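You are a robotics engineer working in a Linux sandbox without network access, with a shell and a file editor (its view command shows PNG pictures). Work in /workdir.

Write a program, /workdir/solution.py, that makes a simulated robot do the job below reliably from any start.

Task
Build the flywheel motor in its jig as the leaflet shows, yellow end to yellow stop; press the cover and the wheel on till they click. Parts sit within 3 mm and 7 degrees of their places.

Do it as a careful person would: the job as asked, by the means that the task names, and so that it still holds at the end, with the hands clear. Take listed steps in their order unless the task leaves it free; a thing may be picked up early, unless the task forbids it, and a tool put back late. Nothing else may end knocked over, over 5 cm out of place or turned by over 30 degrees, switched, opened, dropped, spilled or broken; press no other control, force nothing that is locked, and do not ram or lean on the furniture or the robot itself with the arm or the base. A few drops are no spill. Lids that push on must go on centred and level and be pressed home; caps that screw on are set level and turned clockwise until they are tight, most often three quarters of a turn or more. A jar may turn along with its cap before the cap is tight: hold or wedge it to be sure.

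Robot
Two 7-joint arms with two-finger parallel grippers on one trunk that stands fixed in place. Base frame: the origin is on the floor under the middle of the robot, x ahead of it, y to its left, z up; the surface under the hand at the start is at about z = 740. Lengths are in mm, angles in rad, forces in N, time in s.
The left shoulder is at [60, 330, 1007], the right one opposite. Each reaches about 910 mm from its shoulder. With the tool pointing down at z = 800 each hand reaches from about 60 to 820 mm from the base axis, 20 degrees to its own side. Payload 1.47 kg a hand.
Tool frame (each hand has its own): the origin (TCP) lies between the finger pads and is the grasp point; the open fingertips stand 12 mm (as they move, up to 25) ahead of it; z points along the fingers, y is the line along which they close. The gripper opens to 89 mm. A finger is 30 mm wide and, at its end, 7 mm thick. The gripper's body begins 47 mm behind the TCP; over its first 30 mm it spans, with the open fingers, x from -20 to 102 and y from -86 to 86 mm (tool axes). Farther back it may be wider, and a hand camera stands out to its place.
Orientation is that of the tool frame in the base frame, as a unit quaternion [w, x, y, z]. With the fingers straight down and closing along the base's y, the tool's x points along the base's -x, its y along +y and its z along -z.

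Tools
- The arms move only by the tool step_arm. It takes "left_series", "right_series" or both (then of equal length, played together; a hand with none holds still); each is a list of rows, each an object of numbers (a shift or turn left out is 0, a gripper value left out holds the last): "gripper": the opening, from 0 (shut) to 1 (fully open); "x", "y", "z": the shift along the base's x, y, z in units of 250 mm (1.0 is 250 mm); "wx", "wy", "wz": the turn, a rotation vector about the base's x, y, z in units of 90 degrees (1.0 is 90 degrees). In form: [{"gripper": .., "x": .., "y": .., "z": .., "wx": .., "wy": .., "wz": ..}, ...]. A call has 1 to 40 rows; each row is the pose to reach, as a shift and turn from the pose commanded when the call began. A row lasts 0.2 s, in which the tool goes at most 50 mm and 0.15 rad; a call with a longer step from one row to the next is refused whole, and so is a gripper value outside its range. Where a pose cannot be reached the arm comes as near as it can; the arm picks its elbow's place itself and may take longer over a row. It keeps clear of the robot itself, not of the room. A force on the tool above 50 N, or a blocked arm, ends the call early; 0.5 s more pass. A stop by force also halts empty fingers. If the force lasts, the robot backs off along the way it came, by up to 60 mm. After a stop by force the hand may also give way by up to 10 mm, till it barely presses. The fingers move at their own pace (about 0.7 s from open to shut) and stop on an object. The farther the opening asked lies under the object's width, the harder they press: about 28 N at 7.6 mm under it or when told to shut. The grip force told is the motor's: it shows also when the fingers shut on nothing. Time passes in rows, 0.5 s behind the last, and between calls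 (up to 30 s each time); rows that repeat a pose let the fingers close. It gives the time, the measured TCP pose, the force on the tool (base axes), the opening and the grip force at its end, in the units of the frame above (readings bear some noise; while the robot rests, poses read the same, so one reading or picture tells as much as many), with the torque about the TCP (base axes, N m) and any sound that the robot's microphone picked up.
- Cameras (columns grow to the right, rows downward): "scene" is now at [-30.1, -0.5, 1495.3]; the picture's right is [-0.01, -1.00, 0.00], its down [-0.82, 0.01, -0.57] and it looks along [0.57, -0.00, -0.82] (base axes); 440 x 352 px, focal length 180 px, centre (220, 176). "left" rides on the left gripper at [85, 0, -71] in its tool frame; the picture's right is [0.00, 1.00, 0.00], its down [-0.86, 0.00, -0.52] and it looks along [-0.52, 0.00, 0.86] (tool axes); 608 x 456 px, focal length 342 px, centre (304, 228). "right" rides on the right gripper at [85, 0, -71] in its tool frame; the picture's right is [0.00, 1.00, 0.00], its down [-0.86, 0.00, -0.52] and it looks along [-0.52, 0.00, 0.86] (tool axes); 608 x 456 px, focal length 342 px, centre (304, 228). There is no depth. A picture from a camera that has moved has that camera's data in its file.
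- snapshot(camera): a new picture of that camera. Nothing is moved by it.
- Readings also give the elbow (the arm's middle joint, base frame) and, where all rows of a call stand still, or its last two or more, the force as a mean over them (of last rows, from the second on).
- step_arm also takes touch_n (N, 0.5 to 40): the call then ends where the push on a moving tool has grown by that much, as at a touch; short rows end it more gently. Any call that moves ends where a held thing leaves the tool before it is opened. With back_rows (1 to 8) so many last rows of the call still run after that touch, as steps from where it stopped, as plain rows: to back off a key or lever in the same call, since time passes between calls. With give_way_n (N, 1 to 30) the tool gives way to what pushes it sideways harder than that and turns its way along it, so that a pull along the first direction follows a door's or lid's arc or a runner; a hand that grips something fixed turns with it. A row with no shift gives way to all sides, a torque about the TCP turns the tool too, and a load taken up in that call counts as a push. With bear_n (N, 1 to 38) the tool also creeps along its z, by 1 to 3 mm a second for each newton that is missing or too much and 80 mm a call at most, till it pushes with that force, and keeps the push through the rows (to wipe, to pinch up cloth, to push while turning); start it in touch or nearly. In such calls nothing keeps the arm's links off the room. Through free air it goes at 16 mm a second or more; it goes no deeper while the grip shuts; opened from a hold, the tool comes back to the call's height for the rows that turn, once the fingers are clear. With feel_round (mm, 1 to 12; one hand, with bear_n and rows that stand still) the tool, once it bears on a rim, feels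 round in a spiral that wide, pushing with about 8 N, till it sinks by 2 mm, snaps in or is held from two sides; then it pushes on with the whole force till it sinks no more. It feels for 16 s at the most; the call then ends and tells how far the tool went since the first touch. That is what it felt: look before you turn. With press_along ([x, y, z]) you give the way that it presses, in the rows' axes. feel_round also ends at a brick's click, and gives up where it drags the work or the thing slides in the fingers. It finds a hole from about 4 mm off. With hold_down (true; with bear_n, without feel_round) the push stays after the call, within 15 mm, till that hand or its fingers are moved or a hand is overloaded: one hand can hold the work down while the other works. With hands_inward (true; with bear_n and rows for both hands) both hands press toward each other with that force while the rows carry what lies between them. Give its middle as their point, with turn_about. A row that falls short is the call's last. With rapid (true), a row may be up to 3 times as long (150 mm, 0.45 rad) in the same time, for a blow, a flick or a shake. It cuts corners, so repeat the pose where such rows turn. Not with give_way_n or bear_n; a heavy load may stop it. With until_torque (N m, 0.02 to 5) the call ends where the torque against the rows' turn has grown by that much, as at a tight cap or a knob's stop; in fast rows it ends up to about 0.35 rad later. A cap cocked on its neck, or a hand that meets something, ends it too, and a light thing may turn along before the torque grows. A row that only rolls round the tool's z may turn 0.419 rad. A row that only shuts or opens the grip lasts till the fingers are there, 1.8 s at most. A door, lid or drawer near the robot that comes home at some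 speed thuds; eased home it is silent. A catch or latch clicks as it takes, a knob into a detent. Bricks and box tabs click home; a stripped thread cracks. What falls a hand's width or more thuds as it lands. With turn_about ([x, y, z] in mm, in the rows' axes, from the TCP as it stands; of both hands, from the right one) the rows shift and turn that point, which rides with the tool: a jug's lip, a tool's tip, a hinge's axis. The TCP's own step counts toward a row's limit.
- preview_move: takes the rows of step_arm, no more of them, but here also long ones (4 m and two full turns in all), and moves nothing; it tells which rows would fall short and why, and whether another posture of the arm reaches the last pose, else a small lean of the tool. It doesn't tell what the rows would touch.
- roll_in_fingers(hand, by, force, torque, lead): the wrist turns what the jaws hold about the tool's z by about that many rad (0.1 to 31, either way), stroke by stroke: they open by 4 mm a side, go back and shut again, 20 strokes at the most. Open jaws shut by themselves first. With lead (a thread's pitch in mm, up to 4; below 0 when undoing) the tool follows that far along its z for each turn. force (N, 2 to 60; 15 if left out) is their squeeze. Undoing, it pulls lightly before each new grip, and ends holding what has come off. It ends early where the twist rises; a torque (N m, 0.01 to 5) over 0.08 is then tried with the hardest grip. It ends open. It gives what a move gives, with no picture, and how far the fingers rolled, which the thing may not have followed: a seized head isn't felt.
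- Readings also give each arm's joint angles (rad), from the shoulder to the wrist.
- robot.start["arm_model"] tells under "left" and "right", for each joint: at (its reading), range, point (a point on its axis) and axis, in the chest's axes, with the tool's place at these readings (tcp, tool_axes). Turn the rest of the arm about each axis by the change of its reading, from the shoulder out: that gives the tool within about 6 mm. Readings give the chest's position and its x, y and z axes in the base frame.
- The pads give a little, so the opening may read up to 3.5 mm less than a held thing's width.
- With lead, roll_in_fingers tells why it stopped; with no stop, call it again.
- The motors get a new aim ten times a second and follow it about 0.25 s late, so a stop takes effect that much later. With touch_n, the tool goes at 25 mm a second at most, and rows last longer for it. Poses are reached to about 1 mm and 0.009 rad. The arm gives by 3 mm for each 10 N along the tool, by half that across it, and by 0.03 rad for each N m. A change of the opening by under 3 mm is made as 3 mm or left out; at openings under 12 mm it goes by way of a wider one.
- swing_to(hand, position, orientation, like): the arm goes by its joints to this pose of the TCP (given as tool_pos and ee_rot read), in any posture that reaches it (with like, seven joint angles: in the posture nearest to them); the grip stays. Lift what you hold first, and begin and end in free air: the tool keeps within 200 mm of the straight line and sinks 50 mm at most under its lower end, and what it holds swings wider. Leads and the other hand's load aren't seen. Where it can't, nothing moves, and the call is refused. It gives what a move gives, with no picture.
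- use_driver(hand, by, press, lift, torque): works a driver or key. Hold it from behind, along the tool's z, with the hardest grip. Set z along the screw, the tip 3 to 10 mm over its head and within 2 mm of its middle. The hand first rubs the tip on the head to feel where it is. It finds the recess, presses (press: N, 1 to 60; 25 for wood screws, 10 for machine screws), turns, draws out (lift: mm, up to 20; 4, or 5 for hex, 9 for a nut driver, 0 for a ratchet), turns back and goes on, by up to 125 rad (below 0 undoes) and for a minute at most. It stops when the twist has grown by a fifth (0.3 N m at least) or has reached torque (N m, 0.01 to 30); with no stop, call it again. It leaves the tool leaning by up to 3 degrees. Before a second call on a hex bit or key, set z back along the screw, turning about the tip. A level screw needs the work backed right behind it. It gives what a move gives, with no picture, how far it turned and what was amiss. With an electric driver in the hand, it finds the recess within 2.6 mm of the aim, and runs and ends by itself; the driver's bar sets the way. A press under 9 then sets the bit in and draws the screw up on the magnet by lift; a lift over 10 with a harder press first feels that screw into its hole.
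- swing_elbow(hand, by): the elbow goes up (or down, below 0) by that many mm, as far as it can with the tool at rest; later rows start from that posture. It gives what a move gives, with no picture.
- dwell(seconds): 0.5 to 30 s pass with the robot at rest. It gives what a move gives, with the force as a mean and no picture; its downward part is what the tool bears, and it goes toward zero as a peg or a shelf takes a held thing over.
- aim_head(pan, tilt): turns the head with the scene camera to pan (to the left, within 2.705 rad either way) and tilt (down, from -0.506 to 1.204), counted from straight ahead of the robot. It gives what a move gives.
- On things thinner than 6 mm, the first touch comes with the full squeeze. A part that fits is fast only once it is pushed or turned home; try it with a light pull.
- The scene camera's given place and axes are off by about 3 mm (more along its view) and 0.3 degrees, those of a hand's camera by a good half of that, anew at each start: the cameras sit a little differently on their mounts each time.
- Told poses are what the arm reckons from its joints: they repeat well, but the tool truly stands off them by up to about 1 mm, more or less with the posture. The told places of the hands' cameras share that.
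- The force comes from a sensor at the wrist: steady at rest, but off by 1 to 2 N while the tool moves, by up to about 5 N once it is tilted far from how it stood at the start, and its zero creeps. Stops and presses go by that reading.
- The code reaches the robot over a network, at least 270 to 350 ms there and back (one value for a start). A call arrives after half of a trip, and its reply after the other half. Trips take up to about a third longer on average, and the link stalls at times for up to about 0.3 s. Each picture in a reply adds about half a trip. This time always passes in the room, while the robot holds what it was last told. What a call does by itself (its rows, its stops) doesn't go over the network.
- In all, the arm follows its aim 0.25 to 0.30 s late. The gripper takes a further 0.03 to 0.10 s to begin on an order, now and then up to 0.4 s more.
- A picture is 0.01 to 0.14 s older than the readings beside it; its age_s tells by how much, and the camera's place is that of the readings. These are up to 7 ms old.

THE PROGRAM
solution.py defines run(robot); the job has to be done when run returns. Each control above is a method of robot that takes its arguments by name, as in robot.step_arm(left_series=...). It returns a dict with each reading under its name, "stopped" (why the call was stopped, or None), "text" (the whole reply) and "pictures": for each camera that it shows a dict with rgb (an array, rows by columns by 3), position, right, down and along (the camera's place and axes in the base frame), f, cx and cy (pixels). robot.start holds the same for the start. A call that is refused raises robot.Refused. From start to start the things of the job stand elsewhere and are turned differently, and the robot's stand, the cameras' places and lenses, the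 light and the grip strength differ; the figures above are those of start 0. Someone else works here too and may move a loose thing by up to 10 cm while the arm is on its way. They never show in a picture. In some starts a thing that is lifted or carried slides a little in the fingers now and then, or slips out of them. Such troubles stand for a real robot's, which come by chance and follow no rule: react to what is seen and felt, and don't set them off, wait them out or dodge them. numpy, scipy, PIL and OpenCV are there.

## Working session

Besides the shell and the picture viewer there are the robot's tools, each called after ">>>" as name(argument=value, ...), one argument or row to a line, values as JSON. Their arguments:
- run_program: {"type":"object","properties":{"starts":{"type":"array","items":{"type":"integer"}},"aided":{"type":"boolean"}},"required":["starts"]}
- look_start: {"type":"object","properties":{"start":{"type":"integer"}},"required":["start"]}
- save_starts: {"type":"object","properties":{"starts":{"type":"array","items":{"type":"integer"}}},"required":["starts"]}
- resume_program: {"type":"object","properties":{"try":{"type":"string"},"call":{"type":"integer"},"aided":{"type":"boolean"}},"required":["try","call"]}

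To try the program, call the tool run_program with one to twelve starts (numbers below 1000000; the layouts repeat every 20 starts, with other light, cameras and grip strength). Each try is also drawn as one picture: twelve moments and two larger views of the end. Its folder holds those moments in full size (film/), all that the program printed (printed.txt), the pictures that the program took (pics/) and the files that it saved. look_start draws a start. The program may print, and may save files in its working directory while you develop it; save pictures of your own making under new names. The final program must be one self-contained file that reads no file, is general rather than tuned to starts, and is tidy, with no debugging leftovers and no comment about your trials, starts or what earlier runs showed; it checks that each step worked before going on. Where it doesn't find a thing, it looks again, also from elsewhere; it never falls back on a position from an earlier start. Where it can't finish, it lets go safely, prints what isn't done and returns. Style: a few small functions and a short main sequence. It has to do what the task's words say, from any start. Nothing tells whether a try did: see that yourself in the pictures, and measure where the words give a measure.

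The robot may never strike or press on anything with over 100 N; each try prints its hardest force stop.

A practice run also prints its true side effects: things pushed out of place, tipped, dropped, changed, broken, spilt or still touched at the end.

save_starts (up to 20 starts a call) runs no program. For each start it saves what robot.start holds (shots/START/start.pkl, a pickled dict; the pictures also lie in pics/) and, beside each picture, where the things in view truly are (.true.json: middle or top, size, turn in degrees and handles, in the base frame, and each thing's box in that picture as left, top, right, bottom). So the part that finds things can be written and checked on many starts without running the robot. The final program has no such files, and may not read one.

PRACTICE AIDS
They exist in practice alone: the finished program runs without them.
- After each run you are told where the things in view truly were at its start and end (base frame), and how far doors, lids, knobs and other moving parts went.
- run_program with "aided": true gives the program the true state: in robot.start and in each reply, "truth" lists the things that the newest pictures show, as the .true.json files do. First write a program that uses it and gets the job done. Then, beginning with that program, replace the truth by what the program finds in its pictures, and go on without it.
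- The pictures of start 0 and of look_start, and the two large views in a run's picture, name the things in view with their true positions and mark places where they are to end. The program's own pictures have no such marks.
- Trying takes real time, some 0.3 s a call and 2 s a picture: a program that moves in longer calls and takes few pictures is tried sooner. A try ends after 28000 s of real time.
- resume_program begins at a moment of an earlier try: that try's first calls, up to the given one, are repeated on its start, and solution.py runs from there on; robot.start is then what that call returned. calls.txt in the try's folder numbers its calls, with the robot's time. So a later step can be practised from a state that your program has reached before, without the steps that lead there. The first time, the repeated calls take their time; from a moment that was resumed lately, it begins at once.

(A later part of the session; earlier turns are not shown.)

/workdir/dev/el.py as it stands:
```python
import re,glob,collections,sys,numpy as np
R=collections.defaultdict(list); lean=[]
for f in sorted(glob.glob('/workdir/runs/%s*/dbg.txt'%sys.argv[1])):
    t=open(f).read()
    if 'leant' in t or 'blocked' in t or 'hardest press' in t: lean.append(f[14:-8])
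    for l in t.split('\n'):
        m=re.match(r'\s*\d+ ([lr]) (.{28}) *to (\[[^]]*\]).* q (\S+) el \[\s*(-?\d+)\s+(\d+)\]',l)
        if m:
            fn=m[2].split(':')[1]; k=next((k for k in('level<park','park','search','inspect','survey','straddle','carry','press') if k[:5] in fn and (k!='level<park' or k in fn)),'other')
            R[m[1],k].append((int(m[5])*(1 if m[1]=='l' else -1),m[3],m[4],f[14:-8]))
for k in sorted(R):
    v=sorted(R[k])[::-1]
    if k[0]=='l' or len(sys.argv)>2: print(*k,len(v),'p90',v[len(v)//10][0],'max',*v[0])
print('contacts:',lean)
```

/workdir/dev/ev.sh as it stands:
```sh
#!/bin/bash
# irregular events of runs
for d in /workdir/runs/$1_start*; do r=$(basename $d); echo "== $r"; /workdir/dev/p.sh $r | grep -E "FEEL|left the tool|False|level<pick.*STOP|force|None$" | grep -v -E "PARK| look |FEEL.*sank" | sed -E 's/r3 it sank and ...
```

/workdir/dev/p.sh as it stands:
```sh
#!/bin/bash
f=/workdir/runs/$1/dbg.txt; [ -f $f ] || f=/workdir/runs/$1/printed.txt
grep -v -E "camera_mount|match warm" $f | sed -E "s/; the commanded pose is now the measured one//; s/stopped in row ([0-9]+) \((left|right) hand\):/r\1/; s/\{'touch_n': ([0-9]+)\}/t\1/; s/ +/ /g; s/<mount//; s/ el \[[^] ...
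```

>>> run_program(
  starts=[342,349,355,362,369,375,341,356,357,345],
  aided=true,
)

```text
start 342: the program ran to its end; ended at 495 s after 238 calls; force stops 0; side effects: none; picture: runs/034_start342/film.png
truly, at the start (base frame, mm): motor case middle [579.0, 129.0, 755.0], turned 26.0 degrees; flywheel middle [440.0, -279.0, 751.0], turned -71.0 degrees; double gear middle [461.0, -335.0, 750.0], turned -31.0 degrees; double gear middle [376.0, -303.0, 750.0], turned 9.0 degrees; drive gear middle [477.0, -393.0, 757.0], turned 49.0 degrees; collar middle [393.0, -355.0, 750.0], turned -71.0 degrees; motor cover middle [400.0, 77.0, 756.0], turned -21.0 degrees; road wheel middle [413.0, -411.0, 751.0], turned -71.0 degrees; gear tray middle [428.0, -346.0, 748.0], turned -71.0 degrees; leaflet middle [761.0, -206.0, 873.0], turned -104.0 degrees
truly, at the end (base frame, mm): motor case middle [500.0, -90.0, 765.0], turned -90.0 degrees; double gear middle [503.0, -79.0, 767.0], turned -31.0 degrees; double gear middle [499.0, -102.0, 772.0], turned 9.0 degrees; motor cover middle [500.0, -90.0, 769.0], turned -90.0 degrees; road wheel middle [500.0, -125.0, 794.0], turned -71.0 degrees; gear tray middle [428.0, -346.0, 748.0], turned -71.0 degrees

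start 349: the program ran to its end; ended at 529 s after 244 calls; force stops 0; side effects: none; picture: runs/034_start349/film.png
truly, at the start (base frame, mm): motor case middle [598.0, 153.0, 755.0], turned 41.0 degrees; flywheel middle [524.0, -254.0, 751.0], turned -106.0 degrees; double gear middle [510.0, -312.0, 750.0], turned -66.0 degrees; double gear middle [459.0, -237.0, 750.0], turned -26.0 degrees; drive gear middle [490.0, -369.0, 757.0], turned 14.0 degrees; collar middle [442.0, -289.0, 750.0], turned -106.0 degrees; motor cover middle [427.0, 34.0, 756.0], turned 77.0 degrees; road wheel middle [427.0, -346.0, 751.0], turned -106.0 degrees; gear tray middle [476.0, -302.0, 748.0], turned -106.0 degrees; leaflet middle [855.0, -15.0, 873.0], turned -94.0 degrees
truly, at the end (base frame, mm): motor case middle [550.0, -90.0, 765.0], turned -90.0 degrees; flywheel middle [551.0, -56.0, 761.0], turned -107.0 degrees; double gear middle [554.0, -79.0, 767.0], turned -66.0 degrees; double gear middle [549.0, -102.0, 772.0], turned -26.0 degrees; collar middle [551.0, -56.0, 775.0], turned -104.0 degrees; motor cover middle [550.0, -90.0, 769.0], turned -90.0 degrees; road wheel middle [551.0, -124.0, 794.0], turned -106.0 degrees; gear tray middle [476.0, -302.0, 748.0], turned -106.0 degrees

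start 355: the program ran to its end; ended at 527 s after 242 calls; force stops 0; side effects: none; picture: runs/034_start355/film.png
truly, at the start (base frame, mm): motor case middle [527.0, 246.0, 755.0], turned -109.0 degrees; flywheel middle [541.0, -271.0, 751.0], turned -101.0 degrees; double gear middle [532.0, -330.0, 750.0], turned -61.0 degrees; double gear middle [474.0, -260.0, 750.0], turned -21.0 degrees; drive gear middle [518.0, -389.0, 757.0], turned 19.0 degrees; collar middle [463.0, -314.0, 750.0], turned -101.0 degrees; motor cover middle [499.0, 76.0, 756.0], turned 50.0 degrees; road wheel middle [453.0, -372.0, 751.0], turned -101.0 degrees; gear tray middle [497.0, -324.0, 748.0], turned -101.0 degrees; leaflet middle [804.0, -39.0, 873.0], turned -92.0 degrees
truly, at the end (base frame, mm): motor case middle [550.0, -90.0, 765.0], turned -90.0 degrees; flywheel middle [550.0, -56.0, 761.0], turned -101.0 degrees; double gear middle [553.0, -79.0, 767.0], turned -61.0 degrees; double gear middle [549.0, -101.0, 772.0], turned -21.0 degrees; collar middle [550.0, -56.0, 775.0], turned -102.0 degrees; motor cover middle [550.0, -90.0, 769.0], turned -90.0 degrees; road wheel middle [551.0, -124.0, 794.0], turned -101.0 degrees; gear tray middle [497.0, -324.0, 748.0], turned -101.0 degrees

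start 362: the program ran to its end; ended at 539 s after 249 calls; force stops 0; side effects: none; picture: runs/034_start362/film.png
truly, at the start (base frame, mm): motor case middle [579.0, 129.0, 755.0], turned 26.0 degrees; flywheel middle [440.0, -279.0, 751.0], turned -71.0 degrees; double gear middle [461.0, -335.0, 750.0], turned -31.0 degrees; double gear middle [376.0, -303.0, 750.0], turned 9.0 degrees; drive gear middle [477.0, -393.0, 757.0], turned 49.0 degrees; collar middle [393.0, -355.0, 750.0], turned -71.0 degrees; motor cover middle [400.0, 77.0, 756.0], turned -21.0 degrees; road wheel middle [413.0, -411.0, 751.0], turned -71.0 degrees; gear tray middle [428.0, -346.0, 748.0], turned -71.0 degrees; leaflet middle [761.0, -206.0, 873.0], turned -104.0 degrees
truly, at the end (base frame, mm): motor case middle [500.0, -90.0, 765.0], turned -90.0 degrees; flywheel middle [500.0, -56.0, 761.0], turned -71.0 degrees; double gear middle [499.0, -101.0, 772.0], turned -32.0 degrees; double gear middle [503.0, -79.0, 767.0], turned 9.0 degrees; motor cover middle [500.0, -90.0, 769.0], turned -90.0 degrees; road wheel middle [500.0, -124.0, 794.0], turned -72.0 degrees; gear tray middle [428.0, -346.0, 748.0], turned -71.0 degrees

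start 369: the program ran to its end; ended at 528 s after 245 calls; force stops 0; side effects: none; picture: runs/034_start369/film.png
truly, at the start (base frame, mm): motor case middle [598.0, 153.0, 755.0], turned 41.0 degrees; flywheel middle [525.0, -254.0, 751.0], turned -106.0 degrees; double gear middle [510.0, -312.0, 750.0], turned -66.0 degrees; double gear middle [459.0, -237.0, 750.0], turned -26.0 degrees; drive gear middle [490.0, -369.0, 757.0], turned 14.0 degrees; collar middle [442.0, -289.0, 750.0], turned -106.0 degrees; motor cover middle [427.0, 35.0, 756.0], turned 77.0 degrees; road wheel middle [427.0, -346.0, 751.0], turned -106.0 degrees; gear tray middle [476.0, -302.0, 748.0], turned -106.0 degrees
truly, at the end (base frame, mm): motor case middle [550.0, -90.0, 765.0], turned -90.0 degrees; flywheel middle [551.0, -56.0, 761.0], turned -108.0 degrees; double gear middle [549.0, -102.0, 772.0], turned -66.0 degrees; double gear middle [553.0, -79.0, 767.0], turned -26.0 degrees; collar middle [551.0, -56.0, 775.0], turned -107.0 degrees; motor cover middle [550.0, -90.0, 769.0], turned -90.0 degrees; road wheel middle [551.0, -124.0, 794.0], turned -106.0 degrees; gear tray middle [476.0, -302.0, 748.0], turned -106.0 degrees

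start 375: the program ran to its end; ended at 517 s after 242 calls; force stops 0; side effects: none; picture: runs/034_start375/film.png
truly, at the start (base frame, mm): motor case middle [527.0, 246.0, 755.0], turned -109.0 degrees; flywheel middle [541.0, -271.0, 751.0], turned -101.0 degrees; double gear middle [532.0, -330.0, 750.0], turned -61.0 degrees; double gear middle [474.0, -260.0, 750.0], turned -21.0 degrees; drive gear middle [518.0, -389.0, 757.0], turned 19.0 degrees; collar middle [463.0, -314.0, 750.0], turned -101.0 degrees; motor cover middle [499.0, 76.0, 756.0], turned 50.0 degrees; road wheel middle [453.0, -372.0, 751.0], turned -101.0 degrees; gear tray middle [497.0, -324.0, 748.0], turned -101.0 degrees; leaflet middle [804.0, -39.0, 873.0], turned -92.0 degrees
truly, at the end (base frame, mm): motor case middle [550.0, -90.0, 765.0], turned -90.0 degrees; flywheel middle [551.0, -56.0, 761.0], turned -101.0 degrees; double gear middle [554.0, -79.0, 767.0], turned -61.0 degrees; double gear middle [549.0, -102.0, 772.0], turned -21.0 degrees; collar middle [551.0, -56.0, 775.0], turned -102.0 degrees; motor cover middle [550.0, -90.0, 769.0], turned -90.0 degrees; road wheel middle [551.0, -125.0, 794.0], turned -101.0 degrees; gear tray middle [498.0, -324.0, 748.0], turned -101.0 degrees

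start 341: the program ran to its end; ended at 527 s after 248 calls; force stops 0; side effects: none; picture: runs/034_start341/film.png
truly, at the start (base frame, mm): motor case middle [573.0, 144.0, 755.0], turned 103.0 degrees; flywheel middle [584.0, -246.0, 751.0], turned -94.0 degrees; double gear middle [581.0, -306.0, 750.0], turned -54.0 degrees; double gear middle [516.0, -243.0, 750.0], turned -14.0 degrees; drive gear middle [573.0, -366.0, 757.0], turned 26.0 degrees; collar middle [511.0, -298.0, 750.0], turned -94.0 degrees; motor cover middle [540.0, 279.0, 756.0], turned 8.0 degrees; road wheel middle [507.0, -356.0, 751.0], turned -94.0 degrees; gear tray middle [546.0, -303.0, 748.0], turned -94.0 degrees
truly, at the end (base frame, mm): motor case middle [550.0, -40.0, 765.0], turned -90.0 degrees; flywheel middle [551.0, -6.0, 761.0], turned -95.0 degrees; double gear middle [549.0, -52.0, 772.0], turned -56.0 degrees; double gear middle [554.0, -29.0, 767.0], turned -20.0 degrees; drive gear middle [551.0, -75.0, 784.0], turned 26.0 degrees; motor cover middle [550.0, -40.0, 769.0], turned -90.0 degrees; road wheel middle [551.0, -75.0, 794.0], turned -95.0 degrees

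start 356: the program ran to its end; ended at 707 s after 323 calls; force stops 0; side effects: none; picture: runs/034_start356/film.png
truly, at the start (base frame, mm): motor case middle [608.0, 138.0, 755.0], turned 104.0 degrees; flywheel middle [569.0, -271.0, 751.0], turned -97.0 degrees; double gear middle [563.0, -331.0, 750.0], turned -57.0 degrees; double gear middle [501.0, -264.0, 750.0], turned -17.0 degrees; drive gear middle [553.0, -390.0, 757.0], turned 23.0 degrees; collar middle [493.0, -318.0, 750.0], turned -97.0 degrees; motor cover middle [457.0, 219.0, 756.0], turned 75.0 degrees; road wheel middle [487.0, -377.0, 751.0], turned -97.0 degrees; gear tray middle [529.0, -326.0, 748.0], turned -97.0 degrees
truly, at the end (base frame, mm): motor case middle [550.0, -40.0, 765.0], turned -90.0 degrees; flywheel middle [550.0, -6.0, 761.0], turned -98.0 degrees; double gear middle [549.0, -51.0, 772.0], turned -58.0 degrees; double gear middle [553.0, -29.0, 767.0], turned -18.0 degrees; drive gear middle [551.0, -74.0, 784.0], turned 23.0 degrees; motor cover middle [550.0, -40.0, 769.0], turned -90.0 degrees; road wheel middle [551.0, -74.0, 794.0], turned -102.0 degrees

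start 357: the program ran to its end; ended at 632 s after 300 calls; force stops 0; side effects: none; picture: runs/034_start357/film.png
truly, at the start (base frame, mm): motor case middle [665.0, 140.0, 755.0], turned -81.0 degrees; flywheel middle [596.0, -268.0, 751.0], turned -78.0 degrees; double gear middle [611.0, -326.0, 750.0], turned -38.0 degrees; double gear middle [530.0, -284.0, 750.0], turned 2.0 degrees; drive gear middle [621.0, -385.0, 757.0], turned 42.0 degrees; collar middle [541.0, -338.0, 750.0], turned -78.0 degrees; motor cover middle [437.0, 65.0, 756.0], turned 119.0 degrees; road wheel middle [555.0, -395.0, 751.0], turned -78.0 degrees; gear tray middle [577.0, -333.0, 748.0], turned -78.0 degrees
truly, at the end (base frame, mm): motor case middle [550.0, -40.0, 765.0], turned -90.0 degrees; flywheel middle [550.0, -6.0, 761.0], turned -77.0 degrees; double gear middle [549.0, -52.0, 772.0], turned -36.0 degrees; double gear middle [554.0, -29.0, 767.0], turned 2.0 degrees; drive gear middle [551.0, -74.0, 784.0], turned 42.0 degrees; motor cover middle [550.0, -40.0, 769.0], turned -90.0 degrees; road wheel middle [551.0, -74.0, 794.0], turned -78.0 degrees

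start 345: the program ran to its end; ended at 554 s after 258 calls; force stops 0; side effects: none; picture: runs/034_start345/film.png
truly, at the start (base frame, mm): motor case middle [584.0, 415.0, 755.0], turned -34.0 degrees; flywheel middle [598.0, -64.0, 751.0], turned -95.0 degrees; double gear middle [594.0, -124.0, 750.0], turned -55.0 degrees; double gear middle [530.0, -59.0, 750.0], turned -15.0 degrees; drive gear middle [586.0, -183.0, 757.0], turned 25.0 degrees; collar middle [524.0, -114.0, 750.0], turned -95.0 degrees; motor cover middle [429.0, 248.0, 756.0], turned 143.0 degrees; road wheel middle [519.0, -173.0, 751.0], turned -95.0 degrees; gear tray middle [559.0, -120.0, 748.0], turned -95.0 degrees
truly, at the end (base frame, mm): motor case middle [550.0, 110.0, 765.0], turned -90.0 degrees; motor cover middle [550.0, 110.0, 769.0], turned -90.0 degrees; road wheel middle [551.0, 76.0, 794.0], turned -95.0 degrees
```

```bash
cd /workdir; python3 dev/el.py 034 r | cut -c1-120; grep -h "PARK" runs/034_*/dbg.txt | sed -E 's/^ *[0-9]+ //; s/\[[^]]*\] -?[0-9.]+ //' | sed -E 's/\[ *([0-9-]+)\. +([0-9-]+)[0-9]\. +[0-9]+\.\]/el \20/' | sort | uniq -c | sort -rn | head -8; dev/ev.sh 034 | grep -v -E "^==|False$" | cut -c1-130
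```

```text
l carry 100 p90 275 max 318 [429.7 247.5 804.6] 0.4,0.0,-0.1,2.6,0.0,0.6,-0.4 034_start345
l inspect 94 p90 299 max 331 [429.6 247.9 850. ] 0.4,-0.1,-0.2,2.5,-0.0,0.7,-1.2 034_start345
l level<park 54 p90 332 max 401 [ 369.9  128.2 1081.1] 1.1,-0.4,-0.4,2.1,-0.2,1.4,-2.4 034_start341
l other 74 p90 262 max 309 [429.7 247.5 775.4] 0.4,0.1,-0.1,2.6,0.0,0.5,-0.5 034_start345
l park 54 p90 322 max 330 [ 560  300 1130] -0.1,0.1,0.2,1.4,-0.0,1.6,-2.3 034_start362
l press 58 p90 211 max 257 [550.3 109.9 850.9] 0.5,0.4,-0.1,1.9,0.1,0.9,2.0 034_start345
l search 52 p90 309 max 334 [ 494.6  257.2 1000. ] 0.4,-0.1,-0.2,2.1,-0.0,1.2,-1.4 034_start345
l straddle 50 p90 288 max 320 [429.7 247.5 809.8] 0.4,-0.0,-0.1,2.6,0.0,0.6,-0.4 034_start345
l survey 38 p90 199 max 254 [550.1  97.4 850. ] 0.5,0.4,-0.1,1.9,0.0,0.9,-1.2 034_start345
r carry 305 p90 368 max 447 [ 486.5 -377.   833.2] 1.7,-0.4,-1.8,2.3,-0.6,0.8,-1.3 034_start356
r inspect 192 p90 433 max 494 [ 413.2 -410.3  850. ] 1.1,-0.6,-1.3,2.5,-0.8,0.9,-2.1 034_start342
r level<park 92 p90 404 max 522 [ 455.6 -279.4 1034.1] 1.6,-0.8,-1.1,2.1,-0.7,1.5,-2.4 034_start342
r other 215 p90 371 max 469 [ 486.5 -377.   768.6] 1.9,-0.5,-2.1,2.3,-0.8,0.7,-1.1 034_start356
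r park 92 p90 408 max 448 [ 560 -300 1130] 2.1,-0.6,-1.5,1.4,-0.6,1.8,-1.9 034_start357
r press 50 p90 373 max 376 [ 548.2 -122.6  867.8] 2.6,-0.5,-2.1,1.9,-0.6,1.0,-0.8 034_start375
r search 135 p90 393 max 442 [ 486.5 -377.   850. ] 1.6,-0.4,-1.7,2.3,-0.5,0.8,-1.3 034_start356
r straddle 124 p90 427 max 452 [ 554.2 -395.7  769. ] 2.3,-0.6,-2.4,2.1,-0.6,0.7,-1.3 034_start357
r survey 82 p90 351 max 371 [ 549.5 -125.2  850. ] 2.7,-0.6,-2.2,1.9,-0.6,1.0,-0.8 034_start349
contacts: []
     83 PARK right [ 1.1 -0.5 -0.7  1.7 -0.3  1.8 -2. ] el -430 None 
     39 PARK left [ 0.5 -0.3 -0.3  1.8 -0.1  1.7 -2.2] el 360 None 
      8 PARK left [ 0.5 -0.3 -0.3  1.7 -0.1  1.7 -2.2] el 360 None 
      5 PARK right [ 1.1 -0.5 -0.7  1.7 -0.3  1.8 -1.9] el -430 None 
      3 PARK right [ 1.2 -0.5 -0.7  1.7 -0.3  1.8 -1.9] el -440 None 
      3 PARK left [ 0.4 -0.3 -0.3  1.8 -0.1  1.7 -2.2] el 360 None 
      3 PARK left [ 0.4 -0.3 -0.3  1.7 -0.1  1.7 -2.2] el 360 None 
      1 PARK right [ 1.2 -0.5 -0.7  1.7 -0.3  1.8 -1.9] el -430 None 
 84 FEEL at [550.4 109.2 776.1] [-2.2, -1.6, 7.0] 54.2 [: [-0.5, -0.3, -0.6]']
 measure drive gear None
 61 l case:carry<insert to [447.2 89.4 803.8] yaw 269.8 err [0.5 0.1 0.2] op 27.7/3 STOP r25 the held thing left the tool 
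 397 FEEL at [549.7 -74.1 806.8] [2.0, -0.3, 3.1] 7.9 [: [-1.0, -0.3, -0.1]']
 590 r wheel:carry<insert to [451.7 -73.6 793.2] yaw -90.0 err [ 0.1 -0.6 -0.4] op 14.9/3 STOP r8 the held thing left the tool 
 measure case None
 81 l case:carry<insert to [447.3 90. 803.9] yaw 90.8 err [16.4 7.3 -0.5] op 0.0/22 STOP r11 the held thing left the tool 
 113 l case:carry<lay_down to [679.6 191.7 803.8] yaw 95.4 err [-118.6 -49.9 0.5] op 0.0/23 STOP r5 the held thing left the tool 
 measure case None
 98 FEEL at [550.1 -90. 773.3] [-3.7, -3.1, 8.2] 54.4 [: [-0.4, 0.5, -0.1]']
```

```bash
cd /workdir; cat src/main.py
```

```text
"""Builds the flywheel motor in its jig: case, flywheel, gears, collar, cover, wheel.

Lengths are in mm and yaws in degrees. A pose is [x, y, z, yaw], with z at the thing's underside.
The jig, the case and the cover have their x along their length, away from the yellow end.
"""
from collections import namedtuple
from contextlib import suppress
from itertools import product

import cv2
import numpy as np
from scipy.ndimage import map_coordinates
from scipy.optimize import least_squares
from scipy.spatial.transform import Rotation

# ---------------------------------------------------------------- the things

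TABLE, MAT, PLATE = 740.0, 744.0, 750.0
PINS = [(-33.8, 0.0), (-11.2, 3.1), (11.3, -1.2), (33.9, 0.0)]
ATTEMPTS = 8

# kind: what it looks like; rest: the level it lies on; grip: the fingertips' height on it;
# width: where it is gripped; seat: its place in the case; low and high: the levels at which it
# clears what lies on the table and what stands in the jig.
Part = namedtuple("Part", "name kind side rest grip width seat low high snaps")
PARTS = [
    Part("case", "case", "left", TABLE, 1.5, 54, (0, 0, 0), 780, 780, False),
    Part("flywheel", "flywheel", "right", MAT, 6.5, 11, (*PINS[0], 3.6), 780, 789, False),
    Part("first gear", "gear", "right", MAT, 5.5, 11, (*PINS[1], 10.9), 780, 789, False),
    Part("second gear", "gear", "right", MAT, 5.5, 11, (*PINS[2], 16.2), 780, 789, False),
    Part("drive gear", "drive gear", "right", MAT, 11, 8, (*PINS[3], 20.8), 780, 794, False),
    Part("collar", "collar", "right", MAT, 4, 12, (*PINS[0], 18.8), 780, 802, False),
    Part("cover", "cover", "left", TABLE, 12, 47, (0, 0, 4.3), 770, 810, True),
    Part("wheel", "wheel", "right", MAT, 2, 46, (*PINS[3], 38.2), 768, 808, True),
]
HEIGHTS = {"cover": 32, "wheel": 15}

# A patch of one tint: its height on the thing, its size (a diameter, or length and width) and
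# the widths of the bands inside and outside its edge that are compared.
Patch = namedtuple("Patch", "tint height size inside outside")
LOOKS = {
    "jig": [Patch("wood", 10, (175, 99), 18, 12)],
    "case": [Patch("dark", 7, (120, 54), 27, 14)],
    "tray": [Patch("green", 4, 190, 95, 0)],
    "cover": [Patch("haze", 29, (120, 52), 26, 14)],
    "flywheel": [Patch("brass", 12, 13, 7, 10), Patch("steel", 7, 34, 8, 0)],
    "gear": [Patch("white", 4, 34, 9, 7), Patch("steel", 12, 12, 6, 0)],
    "drive gear": [Patch("red", 4, 34, 17, 7)],
    "collar": [Patch("blue", 8, 14, 7, 6)],
    "wheel": [Patch("yellow", 15, 27, 14, 8), Patch("dark", 15, 44, 7, 0)],
}
# What gives a round part's axis exactly, also between the fingers.
MARKS = {
    "flywheel": Patch("shade", 15, 4.2, 2.1, 1.6),
    "gear": Patch("shade", 13.4, 4.2, 2.1, 1.6),
    "drive gear": Patch("red", 2.7, 35, 3, 3),
    "collar": Patch("shade", 12, 4.2, 2.1, 1.6),
    "wheel": Patch("yellow", 15, 27, 2, 2),
}


def box(length, width, low, high, x=0.0):
    return np.array([[x + i * length / 2, j * width / 2, z] for i in (-1, 1) for j in (-1, 1) for z in (low, high)])


# The boxes whose outlines give an oblong thing's pose exactly.
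BOXES = {
    "jig": [("warm", box(175, 98.7, 0, 10))],
    "case": [("shade", box(119.4, 53.8, 0, 9)), ("warm", box(3.8, 24.4, 9, 9.2, x=-58.3))],
    "cover": [("cool", box(112.6, 46.8, 0, 32))],
}

# What tells the two ends apart (the yellow stop, the yellow end, the hole), and its x.
ENDS = {
    "jig": (Patch("warm", 17, 5, 3, 0), -63.5),
    "case": (Patch("warm", 9, (24, 4), 2, 3), -58.3),
    "cover": (Patch("shade", 31, 10, 5, 4), PINS[3][0]),
}

# Each tint is a function of the logs of red/green, blue/green and brightness, less the table's.
TINTS = {
    "wood": lambda r, b, l: np.clip((r - b - 0.15) / 0.25, 0, 1),
    "dark": lambda r, b, l: np.clip((-l - 0.2) / 0.45, 0, 1),
    "haze": lambda r, b, l: 1.7 * np.clip(np.minimum((b - r + 0.03) / 0.13, (l + 0.7) / 0.2), 0, 1),
    "yellow": lambda r, b, l: np.clip(np.minimum((r - b - 0.3) / 0.3, (0.6 - r) / 0.15), 0, 1),
    "white": lambda r, b, l: np.clip((l + r + b) / 0.45, -1.5, 1.5),
    "brass": lambda r, b, l: np.clip(np.minimum((r - b - 0.08) / 0.3, (0.6 - r) / 0.15), 0, 1),
    "steel": lambda r, b, l: np.clip(np.minimum((0.5 - abs(r - b)) / 0.3, (l + 1.1) / 0.4), 0, 1),
    "green": lambda r, b, l: np.clip(-np.maximum(r, b) / 0.1, 0, 1),
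    "red": lambda r, b, l: np.clip((r - 0.3) / 0.3, 0, 1),
    "blue": lambda r, b, l: np.clip((b - r - 0.15) / 0.35, 0, 1),
    "shade": lambda r, b, l: -2 * np.exp(l / 2),
    "warm": lambda r, b, l: r - b,
    "cool": lambda r, b, l: np.clip(b - r, -0.05, 0.3),
}

# ---------------------------------------------------------------- the hand and its camera, in tool axes

DOWN = Rotation.from_euler("y", 180, degrees=True)
CAMERA_PLACE = np.array([85.0, 0.0, -71.0])
CAMERA_AXES = np.array([[0, 1, 0], [-0.8559, 0, -0.5172], [-0.5172, 0, 0.8559]])
OPEN = 89.0
GRIP_YAW = -90
# An elbow-up posture of the parked arm, from which the wrist has room to turn.
POSTURES = {"left": [0.5, -0.3, -0.3, 1.8, -0.1, 1.7, -2.2], "right": [1.1, -0.5, -0.7, 1.7, -0.3, 1.8, -1.9]}
# The outline of one open finger, and the part of the picture that it fills.
FINGER_EDGES = np.array([
    [[15, -52.16, -2], [15, -52.13, 8]], [[15, -51, 10.4], [15, -46.8, 10.39]],
    [[9.7, -44.4, 10.2], [-9, -44.4, 10.13]], [[-14.1, -44.4, 5.5], [-14.15, -44.4, -15]],
    [[10, -56.86, -16], [10, -56.76, -3.5]]])
FINGER_PIXELS = np.array([[115, 272], [160, 272], [190, 345], [150, 456], [0, 456], [0, 400]])
# From where a part is looked for in turn: how far ahead of and before its expected place, how
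# high, and how far round that place.
VIEWPOINTS = [(0, 50, 1000, 120), (-40, 160, 1040, 120), (0, -60, 1040, 220), (-100, 60, 1060, 260),
              (-80, 300, 1060, 260)]


class Trouble(Exception):
    """The job cannot go on."""


def turn(yaw):
    return Rotation.from_euler("z", yaw, degrees=True)


def placed(pose, points):
    return pose[:3] + turn(pose[3]).apply(points)


def shifted(pose, by):
    return np.r_[placed(pose, by), pose[3]]


def apart(a, b):
    return np.hypot(*(a[:2] - b[:2]))


def fingertip(opening):
    """How far the fingertips stand ahead of the TCP."""
    return np.sqrt(55 ** 2 - (opening / 2 - 9) ** 2) - 29.7


# ---------------------------------------------------------------- seeing

class View:
    """A picture with its camera's place and axes (rows: right, down, along)."""

    def __init__(self, picture, place, axes, table_colour=None):
        self.place, self.axes = np.array(place, float), np.array(axes, float)
        self.f, self.centre = picture["f"], np.array([picture["cx"], picture["cy"]]) - 0.5
        red, green, blue = cv2.split(np.log(cv2.GaussianBlur(np.float32(picture["rgb"]), (0, 0), 0.8) + 8))
        self.colours = np.dstack([red - green, blue - green, green])
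        if table_colour is None:
            table_colour = np.nanmedian(self.plan(self.colours, [520, 0], TABLE, 250, 4), (0, 1))
        self.table_colour = table_colour
        self.colours -= table_colour

    def project(self, points):
        seen = (points - self.place) @ self.axes.T
        return self.centre + self.f * seen[..., :2] / np.maximum(seen[..., 2:], 1)

    def tint(self, name):
        return TINTS[name](*cv2.split(self.colours))

    def hide(self, pixels):
        cv2.fillConvexPoly(self.colours, cv2.convexHull(np.int32(pixels)), (np.nan,) * 3)

    def plan(self, image, middle, z, reach, cell):
        """The image laid on the level z, indexed [x, y] round middle; NaN where it is not seen."""
        steps = np.arange(-round(reach / cell), round(reach / cell) + 1) * cell
        points = np.stack(np.meshgrid(middle[0] + steps, middle[1] + steps, z, indexing="ij"), -1)
        pixels = np.float32(self.project(points[:, :, 0]))
        return cv2.remap(image, pixels, None, cv2.INTER_LINEAR, borderValue=(np.nan,) * 3)


def sample(image, pixels):
    return map_coordinates(image, [pixels[..., 1], pixels[..., 0]], order=1, cval=np.nan)


def bands(patch, yaw, cell):
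    """Averaging kernels for the band inside a patch's edge and for the band outside it."""
    n = int((np.linalg.norm(patch.size) / 2 + patch.outside) / cell) + 1
    x, y = np.mgrid[-n:n + 1, -n:n + 1] * cell
    if np.isscalar(patch.size):
        beyond = np.hypot(x, y) - patch.size / 2
    else:
        own = (x + 1j * y) * np.exp(-1j * np.radians(yaw))
        beyond = np.maximum(abs(own.real) - patch.size[0] / 2, abs(own.imag) - patch.size[1] / 2)
    for low, high in (-patch.inside, 0), (0, patch.outside):
        band = np.clip((beyond - low) / cell + 0.5, 0, 1) - np.clip((beyond - high) / cell + 0.5, 0, 1)
        yield np.float32(band / max(band.sum(), 1))


def match(views, patches, near, reach, cell):
    """The pose within reach of near at which all views show all patches best, and its score."""
    span = reach + max(np.linalg.norm(p.size) / 2 + p.outside for p in patches)
    plans = [(p, v.plan(v.tint(p.tint), near, near[2] + p.height, span, cell)) for p in patches for v in views]
    n = len(plans[0][1]) // 2
    offsets = np.mgrid[-n:n + 1, -n:n + 1] * cell
    pose, best = None, -np.inf
    for yaw in [GRIP_YAW] if np.isscalar(patches[0].size) else range(0, 180, 5):
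        score = np.where(np.hypot(*offsets) <= reach, np.inf, -9)
        for patch, plan in plans:
            inner, outer = bands(patch, yaw, cell)
            score = np.minimum(score, cv2.filter2D(np.nan_to_num(plan, nan=-1), -1, inner)
                               - cv2.filter2D(np.nan_to_num(plan, nan=1), -1, outer))
        if score.max() > best:
            best = score.max()
            _, hills = cv2.connectedComponents(np.uint8(score >= best - 0.08 * abs(best)))
            pose = np.r_[near[:2] + offsets[:, hills == hills.flat[score.argmax()]].mean(1), near[2], yaw]
    return pose, best


def triangulate(views, mark, near):
    """The pose of a round part, from where each view shows its mark."""
    rays = [match([view], [mark], near, 4, 0.2)[0][:3] + [0, 0, mark.height] - view.place for view in views]
    across = [np.eye(3) - np.outer(ray, ray) / (ray @ ray) for ray in rays]
    point = np.linalg.solve(sum(across), sum(a @ view.place for a, view in zip(across, views)))
    return np.r_[point - [0, 0, mark.height], near[3]]


def edge_points(view, edges):
    """Points along edges (n x 2 x 3), and the picture's direction to the left of the edge at each."""
    points, normals = [], []
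    for start, end in edges:
        du, dv = view.project(end) - view.project(start)
        count = int(np.clip(np.hypot(du, dv) / 3, 1, 40))
        points.append(start + (end - start) * (np.arange(count)[:, None] + 0.5) / count)
        normals.append(np.tile([dv, -du] / np.hypot(du, dv), (count, 1)))
    return np.concatenate(points), np.concatenate(normals)


def steepest_fall(image, pixels, normals, reach):
    """How far along each normal the image falls most steeply; NaN where it does not fall."""
    steps = np.arange(-reach - 1, reach + 1.1, 0.5)
    profile = sample(image, pixels[:, None] + normals[:, None] * steps[:, None])
    fall = np.nan_to_num(profile[:, :-2] - profile[:, 2:])
    k, rows = fall[:, 1:-1].argmax(1) + 1, np.arange(len(fall))
    before, peak, after = fall[rows, k - 1], fall[rows, k], fall[rows, k + 1]
    between = np.clip(0.5 * (after - before) / np.maximum(2 * peak - before - after, 1e-6), -1, 1)
    return np.where(peak > 0, steps[k + 1] + 0.5 * between, np.nan)


def fit_edges(outlines, pivot, slack):
    """Shifts and turns outlines (view, tint, edges) about pivot onto the pictures' edges.

    slack is the expected size of the three shifts and turns (rad). Returns these, and the
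    share of the outlines that was seen.
    """
    views, images = zip(*((view, view.tint(tint)) for view, tint, _ in outlines))
    points, normals = zip(*(edge_points(view, edges) for view, _, edges in outlines))
    owner = np.concatenate([np.full(len(p), k) for k, p in enumerate(points)])
    normals, scale = np.concatenate(normals), np.r_[slack, 0.5]

    def pixels(change):
        motion = change * scale
        moved = [pivot + motion[:3] + Rotation.from_rotvec(motion[3:6]).apply(p - pivot) for p in points]
        return np.concatenate([view.project(p) for view, p in zip(views, moved)]) + normals * motion[6]

    def misfit(change):
        return np.r_[np.nan_to_num(((pixels(change) - found) * normals).sum(1), nan=9), 0.3 * change]

    change = np.zeros(7)
    for reach in 16, 8, 3, 2:
        found = pixels(change)
        for k, image in enumerate(images):
            own = owner == k
            found[own] += normals[own] * steepest_fall(image, found[own], normals[own], reach)[:, None]
        change = least_squares(misfit, change, loss="cauchy", f_scale=reach / 6).x
    return (change * scale)[:6], np.mean(abs(misfit(change)[:-7]) < 0.7)


def fit_boxes(views, kind, pose, flat=True):
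    """An oblong thing's exact pose, and the share of its outline that was seen."""
    outlines = []
    for view, (tint, corners) in product(views, BOXES[kind]):
        corners = placed(pose, corners)
        hull = corners[cv2.convexHull(np.float32(view.project(corners)), returnPoints=False).ravel()]
        outlines.append((view, tint, np.stack([hull, np.roll(hull, -1, 0)], 1)))
    motion, share = fit_edges(outlines, pose[:3], [3, 3, 0, 0, 0, 0.05] if flat else [3, 3, 3, 0.1, 0.1, 0.05])
    return pose + [*motion[:3], np.degrees(motion[5])], share


def camera_mount(picture):
    """The hand camera's place and axes, from how it sees the open fingers, and the share seen."""
    view = View(picture, CAMERA_PLACE, CAMERA_AXES, table_colour=np.float32([0, 0, 5]))
    edges = np.concatenate([FINGER_EDGES, FINGER_EDGES[:, ::-1] * [1, -1, 1]])
    return fit_edges([(view, "shade", edges)], CAMERA_PLACE, [3, 3, 3, 0.003, 0.003, 0.003])


def right_way_round(views, kind, pose):
    """The pose, turned round if its yellow end or its hole says so; None if that is unclear."""
    (patch, x), poses = ENDS[kind], [pose, pose + [0, 0, 0, 180]]
    contrasts = [sum(match([view], [patch], placed(trial, [x, 0, 0]), 3, 0.5)[1] for view in views) for trial in poses]
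    return poses[np.argmax(contrasts)] if np.ptp(contrasts) > 0.02 else None


def sight(views, part, near, reach, levels):
    """A part's best match on any of these levels, and its score."""
    cell = 3 if part.kind in BOXES else 1.5
    matches = [match(views, LOOKS[part.kind], np.r_[near[:2], z], reach, cell) for z in levels]
    return max(matches, key=lambda found: found[1])


def measure(views, part, near, reach, flat):
    """A part's exact pose, or None if it is not within reach. Unless flat, it may lie askew on anything."""
    pose, score = sight(views, part, near, reach, [part.rest] if flat else TABLE + np.arange(0, 52, 5))
    if score < 0.45:
        return None
    if part.kind not in BOXES:
        return triangulate(views, MARKS[part.kind], triangulate(views, MARKS[part.kind], pose))
< truncated lines 313-338 >
...  return np.array(self.reply[self.side + "_tool_pos"], float)

    @property
    def rotation(self):
        return Rotation.from_quat(np.roll(self.reply[self.side + "_ee_rot"], -1))

    @property
    def opening(self):
        return self.reply[self.side + "_opening"]

    @property
    def gripping(self):
        return self.opening > 1 and self.reply[self.side + "_grasp_force"] > 5

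    def view(self, picture):
        if self.opening > OPEN - 1 and len(self.mounts) < 7:
            mount, share = camera_mount(picture)
            if share > 0.9:
                self.mounts.append(mount)
        mount = np.median(self.mounts, 0) if self.mounts else np.zeros(6)
        twist = Rotation.from_rotvec(mount[3:]).inv()
        place = self.place + self.rotation.apply(CAMERA_PLACE - twist.apply(mount[:3]))
        return View(picture, place, (self.rotation * twist).apply(CAMERA_AXES), self.table_colour)

    def look(self):
        view = self.view(self.robot.snapshot(camera=self.side)["pictures"][self.side])
        if self.opening > OPEN - 1:
            view.hide(FINGER_PIXELS)
            view.hide([608, 0] + FINGER_PIXELS * [-1, 1])
        return view

    def take_stock(self, trust=1.0):
        """Draws the pose that is taken to be the commanded one toward the measured one."""
        self.aim = self.aim + trust * (self.place - self.aim)
        self.aim_rotation = Rotation.concatenate([self.aim_rotation, self.rotation]).mean([1 - trust, trust])
        self.yaw = self.wound((self.aim_rotation * DOWN.inv()).as_rotvec(degrees=True)[2])

    def move(self, to, yaw=None, opening=None, step=45, **limits):
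        """Goes straight to a place; returns whether it got there without a stop."""
        to, yaw = np.array(to, float), self.yaw if yaw is None else yaw
        way = to - self.aim
        count = int(np.clip(np.ceil(max(np.linalg.norm(way) / step, abs(yaw - self.yaw) / 7.5)), 1, 38))
        rows = []
        for share in np.arange(1, count + 1) / count:
            rotation = turn(self.yaw + share * (yaw - self.yaw)) * DOWN
            values = np.r_[share * way / 250, (rotation * self.aim_rotation.inv()).as_rotvec() / (np.pi / 2)]
            rows.append(dict(zip(("x", "y", "z", "wx", "wy", "wz"), values.tolist())))
            if opening is not None:
                rows[-1]["gripper"] = min(opening / OPEN, 1.0)
        self.reply = self.robot.step_arm(**{self.side + "_series": rows + rows[-1:] * 2}, **limits)
        self.aim, self.aim_rotation, self.yaw = to, rotation, yaw
        stopped = self.reply["stopped"]
        if stopped and "row's line" in stopped:
            self.aim = to + way * ((self.place - to) @ way) / (way @ way)
        elif stopped or np.linalg.norm(self.place - to) > 3:
            self.take_stock()
            return False
        return not stopped

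    def level(self, z, **how):
        return self.move([*self.aim[:2], z], **how)

    def grip(self, opening):
        self.move(self.aim, opening=opening)

    def release(self):
        if self.gripping:
            self.grip(self.opening + 11)

    def feel_round(self):
        self.reply = self.robot.step_arm(**{self.side + "_series": [{}] * 3}, bear_n=5, feel_round=4)
        self.take_stock()

    def travel(self, to, yaw=None, opening=None):
        """Goes to a place with the empty hand, above everything on the table."""
        high = max(to[2], 850)
        for _ in range(3):
            if ((self.aim[2] > 840 or self.level(850)) and self.move([*to[:2], high], yaw, opening)
                    and (high == to[2] or self.move(to, step=20))):
                return self.take_stock(0.4)
            if "force" in (self.reply["stopped"] or ""):
                break
        raise Trouble(f"the {self.side} arm was stopped on its way")

    def park(self):
        """Goes up and out of the way. It draws back by its joints, which keeps the elbow off the wall."""
        place, yaw = [420, 300 * self.sign, 1180], 45 * self.sign
        self.level(max(self.aim[2], 850))
        self.move([560, 300 * self.sign, 1130], yaw, OPEN)
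        orientation = np.roll((turn(yaw) * DOWN).as_quat(), 1).tolist()
        with suppress(self.robot.Refused):
            self.reply = self.robot.swing_to(hand=self.side, position=place, orientation=orientation,
                                             like=POSTURES[self.side])
        self.take_stock()

    def wound(self, yaw):
        """The same yaw, counted the way that this wrist turns."""
        return self.sign * ((self.sign * yaw + 40) % 360 - 40)

    def holds(self, part):
        return abs(self.opening - part.width) < 3

    def wrist_yaws(self, pose):
        """The yaw along a pose, and one askew to it, that keep the wrist in its range."""
        least = self.sign * np.degrees(np.arctan2(*(pose[:2] - self.shoulder)[::-1])) + 20
        more = (self.sign * pose[3] - least) % 180
        return self.sign * (least + np.array([more, more - 50 if more > 50 else more + 50]))

    def within_reach(self, place):
        """The nearest place at which the raised hand is clear of the parked one, and its elbow stays in."""
        out = np.clip((place - self.shoulder) * [1, self.sign], [0, -410], [np.inf, 0]) * [1, self.sign]
        return self.shoulder + out * np.clip(np.hypot(*out), 490, 560) / np.hypot(*out)


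# ---------------------------------------------------------------- the steps

def overview(robot, kind, near):
    """The rough pose of the jig or the tray, from the head's camera."""
    for pan in 0, -0.3, 0.3:
        robot.aim_head(pan=pan, tilt=0.95)
        picture = robot.snapshot(camera="scene")["pictures"]["scene"]
        scene = View(picture, picture["position"], [picture[axis] for axis in ("right", "down", "along")])
        pose, score = match([scene], LOOKS[kind], np.array([*near, TABLE]), 220, 4)
        if score > 0.4:
            return pose
    raise Trouble(f"the {kind} is not to be seen")


def survey(hand, jig, back=12, z=850):
    """A view along the jig."""
    yaw = 90 * hand.sign + (jig[3] % 180 - 90)
    hand.travel(placed(np.r_[jig[:2], 0, yaw], [-back, 0, z]), yaw, OPEN)
    return [hand.look()]


def find_jig(robot, hand):
    """The empty jig's pose, the right way round."""
    near = overview(robot, "jig", [530, 0])
    for back, z in (12, 850), (30, 880), (10, 900):
        views = survey(hand, near, back, z)
        pose, share = fit_boxes(views, "jig", match(views, LOOKS["jig"], near, 30, 2)[0])
        jig = right_way_round(views, "jig", pose)
        if share > 0.5 and jig is not None:
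            return jig
    raise Trouble("the jig cannot be made out")


def search(hand, part, jig, near, flat):
    """A loose part's rough pose. Two views must agree, so that what the leaflet pictures does not count."""
    found, best, levels = None, 0.5, [part.rest] if flat else [TABLE, TABLE + 8, TABLE + 16]
    for dx, before, z, reach in VIEWPOINTS:
        x, y = hand.within_reach(near[:2] + [dx, -before * hand.sign])
        views = []
        for side in 50, -50:
            hand.travel([x + side, y, z], 90 * hand.sign, OPEN)
            views.append(hand.look())
            views[-1].hide(views[-1].project(placed(jig, box(120, 54, 10, 50))))
        pose, score = sight(views, part, near, reach + 160 * (part.kind in BOXES), levels)
        if score > best:
            found, best = pose, score
        if best > 0.6:
            break
    if found is None:
        raise Trouble(f"the {part.name} is not to be found")
    hand.park()
    return found


def inspect(hand, part, jig, near):
    """Two close views of a part from different sides, without the mounted parts that look like it."""
    yaw, askew = hand.wrist_yaws(near)
    hand.travel(near[:3] + [0, 0, 70], askew, OPEN)
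    views = [hand.look()]
    hand.move(hand.aim, yaw)
    views.append(hand.look())
    for view, mounted in product(views, PARTS[:PARTS.index(part)]):
        if part.kind == "gear" and mounted.kind in MARKS:
            view.hide(view.project(placed(seat_of(mounted, jig), box(12, 12, 10, 15))))
    return views


def locate(hand, part, jig, home, lost_at):
    """A part's exact pose, with the hand above it. It is looked for where it was last seen or held."""
    near, flat = lost_at, lost_at is None
    last_seen = home if flat else lost_at
    for twist in 0, 0, 45, 45, 90, 90:
        if near is None:
            near = last_seen = search(hand, part, jig, last_seen, flat)
        views = inspect(hand, part, jig, near + [0, 0, 0, twist])
        reach = 30 if part.kind == "gear" and near is not lost_at else 70  # The other gear may lie close by.
        pose = measure(views, part, near, reach, flat)
        if pose is not None and np.linalg.norm(pose[:3] - near[:3]) < 20:
            return pose
        near = pose
    raise Trouble(f"the {part.name} cannot be made out")


def straddle(hand, part, pose):
    """Lowers the fingers round a part. Where they land on something beside a round one, tries its other sides."""
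    high, low = hand.aim[2], pose[2] + part.grip + fingertip(part.width)
    sides = [] if part.kind in BOXES else list(product((0, 10, -10), (0, 90, 45, -45)))
    for shift, twist in sides + [(0, 0)]:
        yaw = hand.wrist_yaws(pose + [0, 0, 0, twist])[0]
        if hand.aim[2] < high:
            hand.level(high, step=20)
        hand.move(placed(np.r_[pose[:2], high, yaw], [shift, 0, 0]), yaw, part.width + 14)
        if hand.level(low, step=3, touch_n=5) or hand.place[2] < low + 3:
            return


def pick(hand, part, pose):
    """Grips a part; gives its pose from the tool, or None."""
    straddle(hand, part, pose)
    along = turn(-hand.yaw).apply(pose[:3] - hand.place) * [1, 0, 1]
    hand.grip(0)
    if hand.opening < (1 if part.kind == "case" else part.width - 3):  # The case may be lifted by its pins.
        return None
    if part.kind in BOXES:
        return np.r_[along, pose[3] - hand.yaw]
    axis = match([hand.look()], [MARKS[part.kind]], placed(np.r_[hand.place, hand.yaw], along), 4, 0.2)[0]
    return np.r_[turn(-hand.yaw).apply(axis[:3] - hand.place), 0]


def carry(hand, held, way):
    """Takes a held part along legs (pose, step), rising before each; tells whether it got to the end."""
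    for pose, step in way:
        yaw = hand.wound(pose[3] - held[3])
        to = pose[:3] - turn(yaw).apply(held[:3])
        if hand.gripping and to[2] > hand.aim[2] + 2:
            hand.level(to[2], step=10)
        arrived = hand.gripping and hand.move(to, yaw, step=step)
    return arrived and hand.gripping


def lower(hand, z):
    """Lowers the hand gently; tells whether it touched, at the height z or above."""
    return not hand.level(z - 5, step=1.5, touch_n=4)


def caught(hand):
    """Whether what the hand holds is caught from both sides, as on its pin or in its pocket."""
    hand.level(hand.aim[2] + 2)
    middle, blocked = hand.aim, []
    for side in 7, -7:
        blocked.append(not hand.move(middle + turn(hand.yaw).apply([0, side, 0]), step=0.5, touch_n=3.5))
        hand.move(middle)
    return all(blocked)


def approach(part, start, seat):
    """The way to over a seat: low and along the jig's nearer side, then high and slowly across."""
    (x, y, _), (_, robot_y, _) = turn(-seat[3]).apply([start - seat[:3], -seat[:3]])
    beside = np.copysign(75 + part.width / 2, y if abs(x) < 130 else robot_y)
    legs = (np.clip(x, -130, 130), beside, part.low, 25), (0, beside, part.low, 25), (0, 0, part.high, 8)
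    return [(np.r_[placed(seat, [x, y, 0])[:2], z, seat[3]], step) for x, y, z, step in legs]


def insert(hand, part, held, seat):
    """Brings a held part over its seat and feels it in; tells whether it got there."""
    way, z = approach(part, hand.place, seat), seat[2] - held[2]
    if not (carry(hand, held, way) and lower(hand, z)):
        return False
    for _ in range(3):
        before = hand.place[2]
        if before < z + 2 or not hand.holds(part):
            break
        hand.feel_round()
        if hand.place[2] > before - 1:
            break
    # A part that has slid down in the fingers is seated with the hand still high.
    return hand.holds(part) and (hand.place[2] < z + 2 or caught(hand))


def lay_down(hand, part, held, spot):
    """Lays a part down at spot; tells whether it was held all the way."""
    level = max(part.high, hand.aim[2] + held[2] + 20)
    if carry(hand, np.r_[held[:3], 0], [(np.r_[spot[:2], level, hand.wrist_yaws(spot)[0]], 20)]):
        lower(hand, spot[2] - held[2] - 10)
    return hand.gripping


def press(hand, part, seat):
    """Presses a part home with the shut fingertips, if it lies right for that; tells whether it clicked."""
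    top = seat[2] + HEIGHTS[part.kind] + fingertip(0)
    hand.level(top + 40, step=10)
    hand.move([*seat[:2], top + 40], opening=0)
    for force, step in (5, 3), (22, 1), (32, 1), (39, 1):
        hand.level(top - 28, step=step, touch_n=force)
        clicked = "snap" in hand.reply["text"]
        if clicked or abs(hand.place[2] - top) > 5:
            break
    hand.level(top + 40, step=10)
    return clicked


def seat_of(part, jig):
    return shifted(jig, np.add(part.seat, [0, 0, PLATE - TABLE]))


def mount(hand, part, jig, home):
    """Finds a part and puts it on. One that slips or does not go in is first laid flat where it was."""
    seat = seat_of(part, fit_boxes(survey(hand, jig), "jig", jig)[0])
    lost_at = None
    for _ in range(ATTEMPTS):
        pose = locate(hand, part, jig, home, lost_at)
        if lost_at is None:
            spot = pose
        seated = np.linalg.norm(pose[:3] - seat[:3]) < 3
        held = None if seated else pick(hand, part, pose)
        if hand.holds(part) and lost_at is None:
            seated = insert(hand, part, held, seat)
        laid = held is not None and not seated and lay_down(hand, part, held, spot)
        hand.release()
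        if part.snaps and apart(hand.place, seat) < 8:
            seated = press(hand, part, seat)
        if seated:
            return
        lost_at = None if laid else np.r_[hand.place[:2], 780, hand.yaw]
    raise Trouble(f"the {part.name} did not go on")


def run(robot):
    hands = {side: Hand(robot, side) for side in ("left", "right")}
    hand, to_do = hands["left"], list(PARTS)
    try:
        for side in hands:
            hands[side].park()
        tray = overview(robot, "tray", [530, -250])
        jig = find_jig(robot, hand)
        for part in PARTS:
            if hand.side != part.side:
                hand.park()
            hand = hands[part.side]
            mount(hand, part, jig, tray if part.rest == MAT else jig + [-20, 200, 0, 0])
            to_do.remove(part)
    except (Trouble, robot.Refused) as trouble:
        print(f"Stopped: {trouble}. Not mounted:", ", ".join(part.name for part in to_do))
        if hand.gripping:
            lower(hand, TABLE)
            hand.release()
    hand.park()
```

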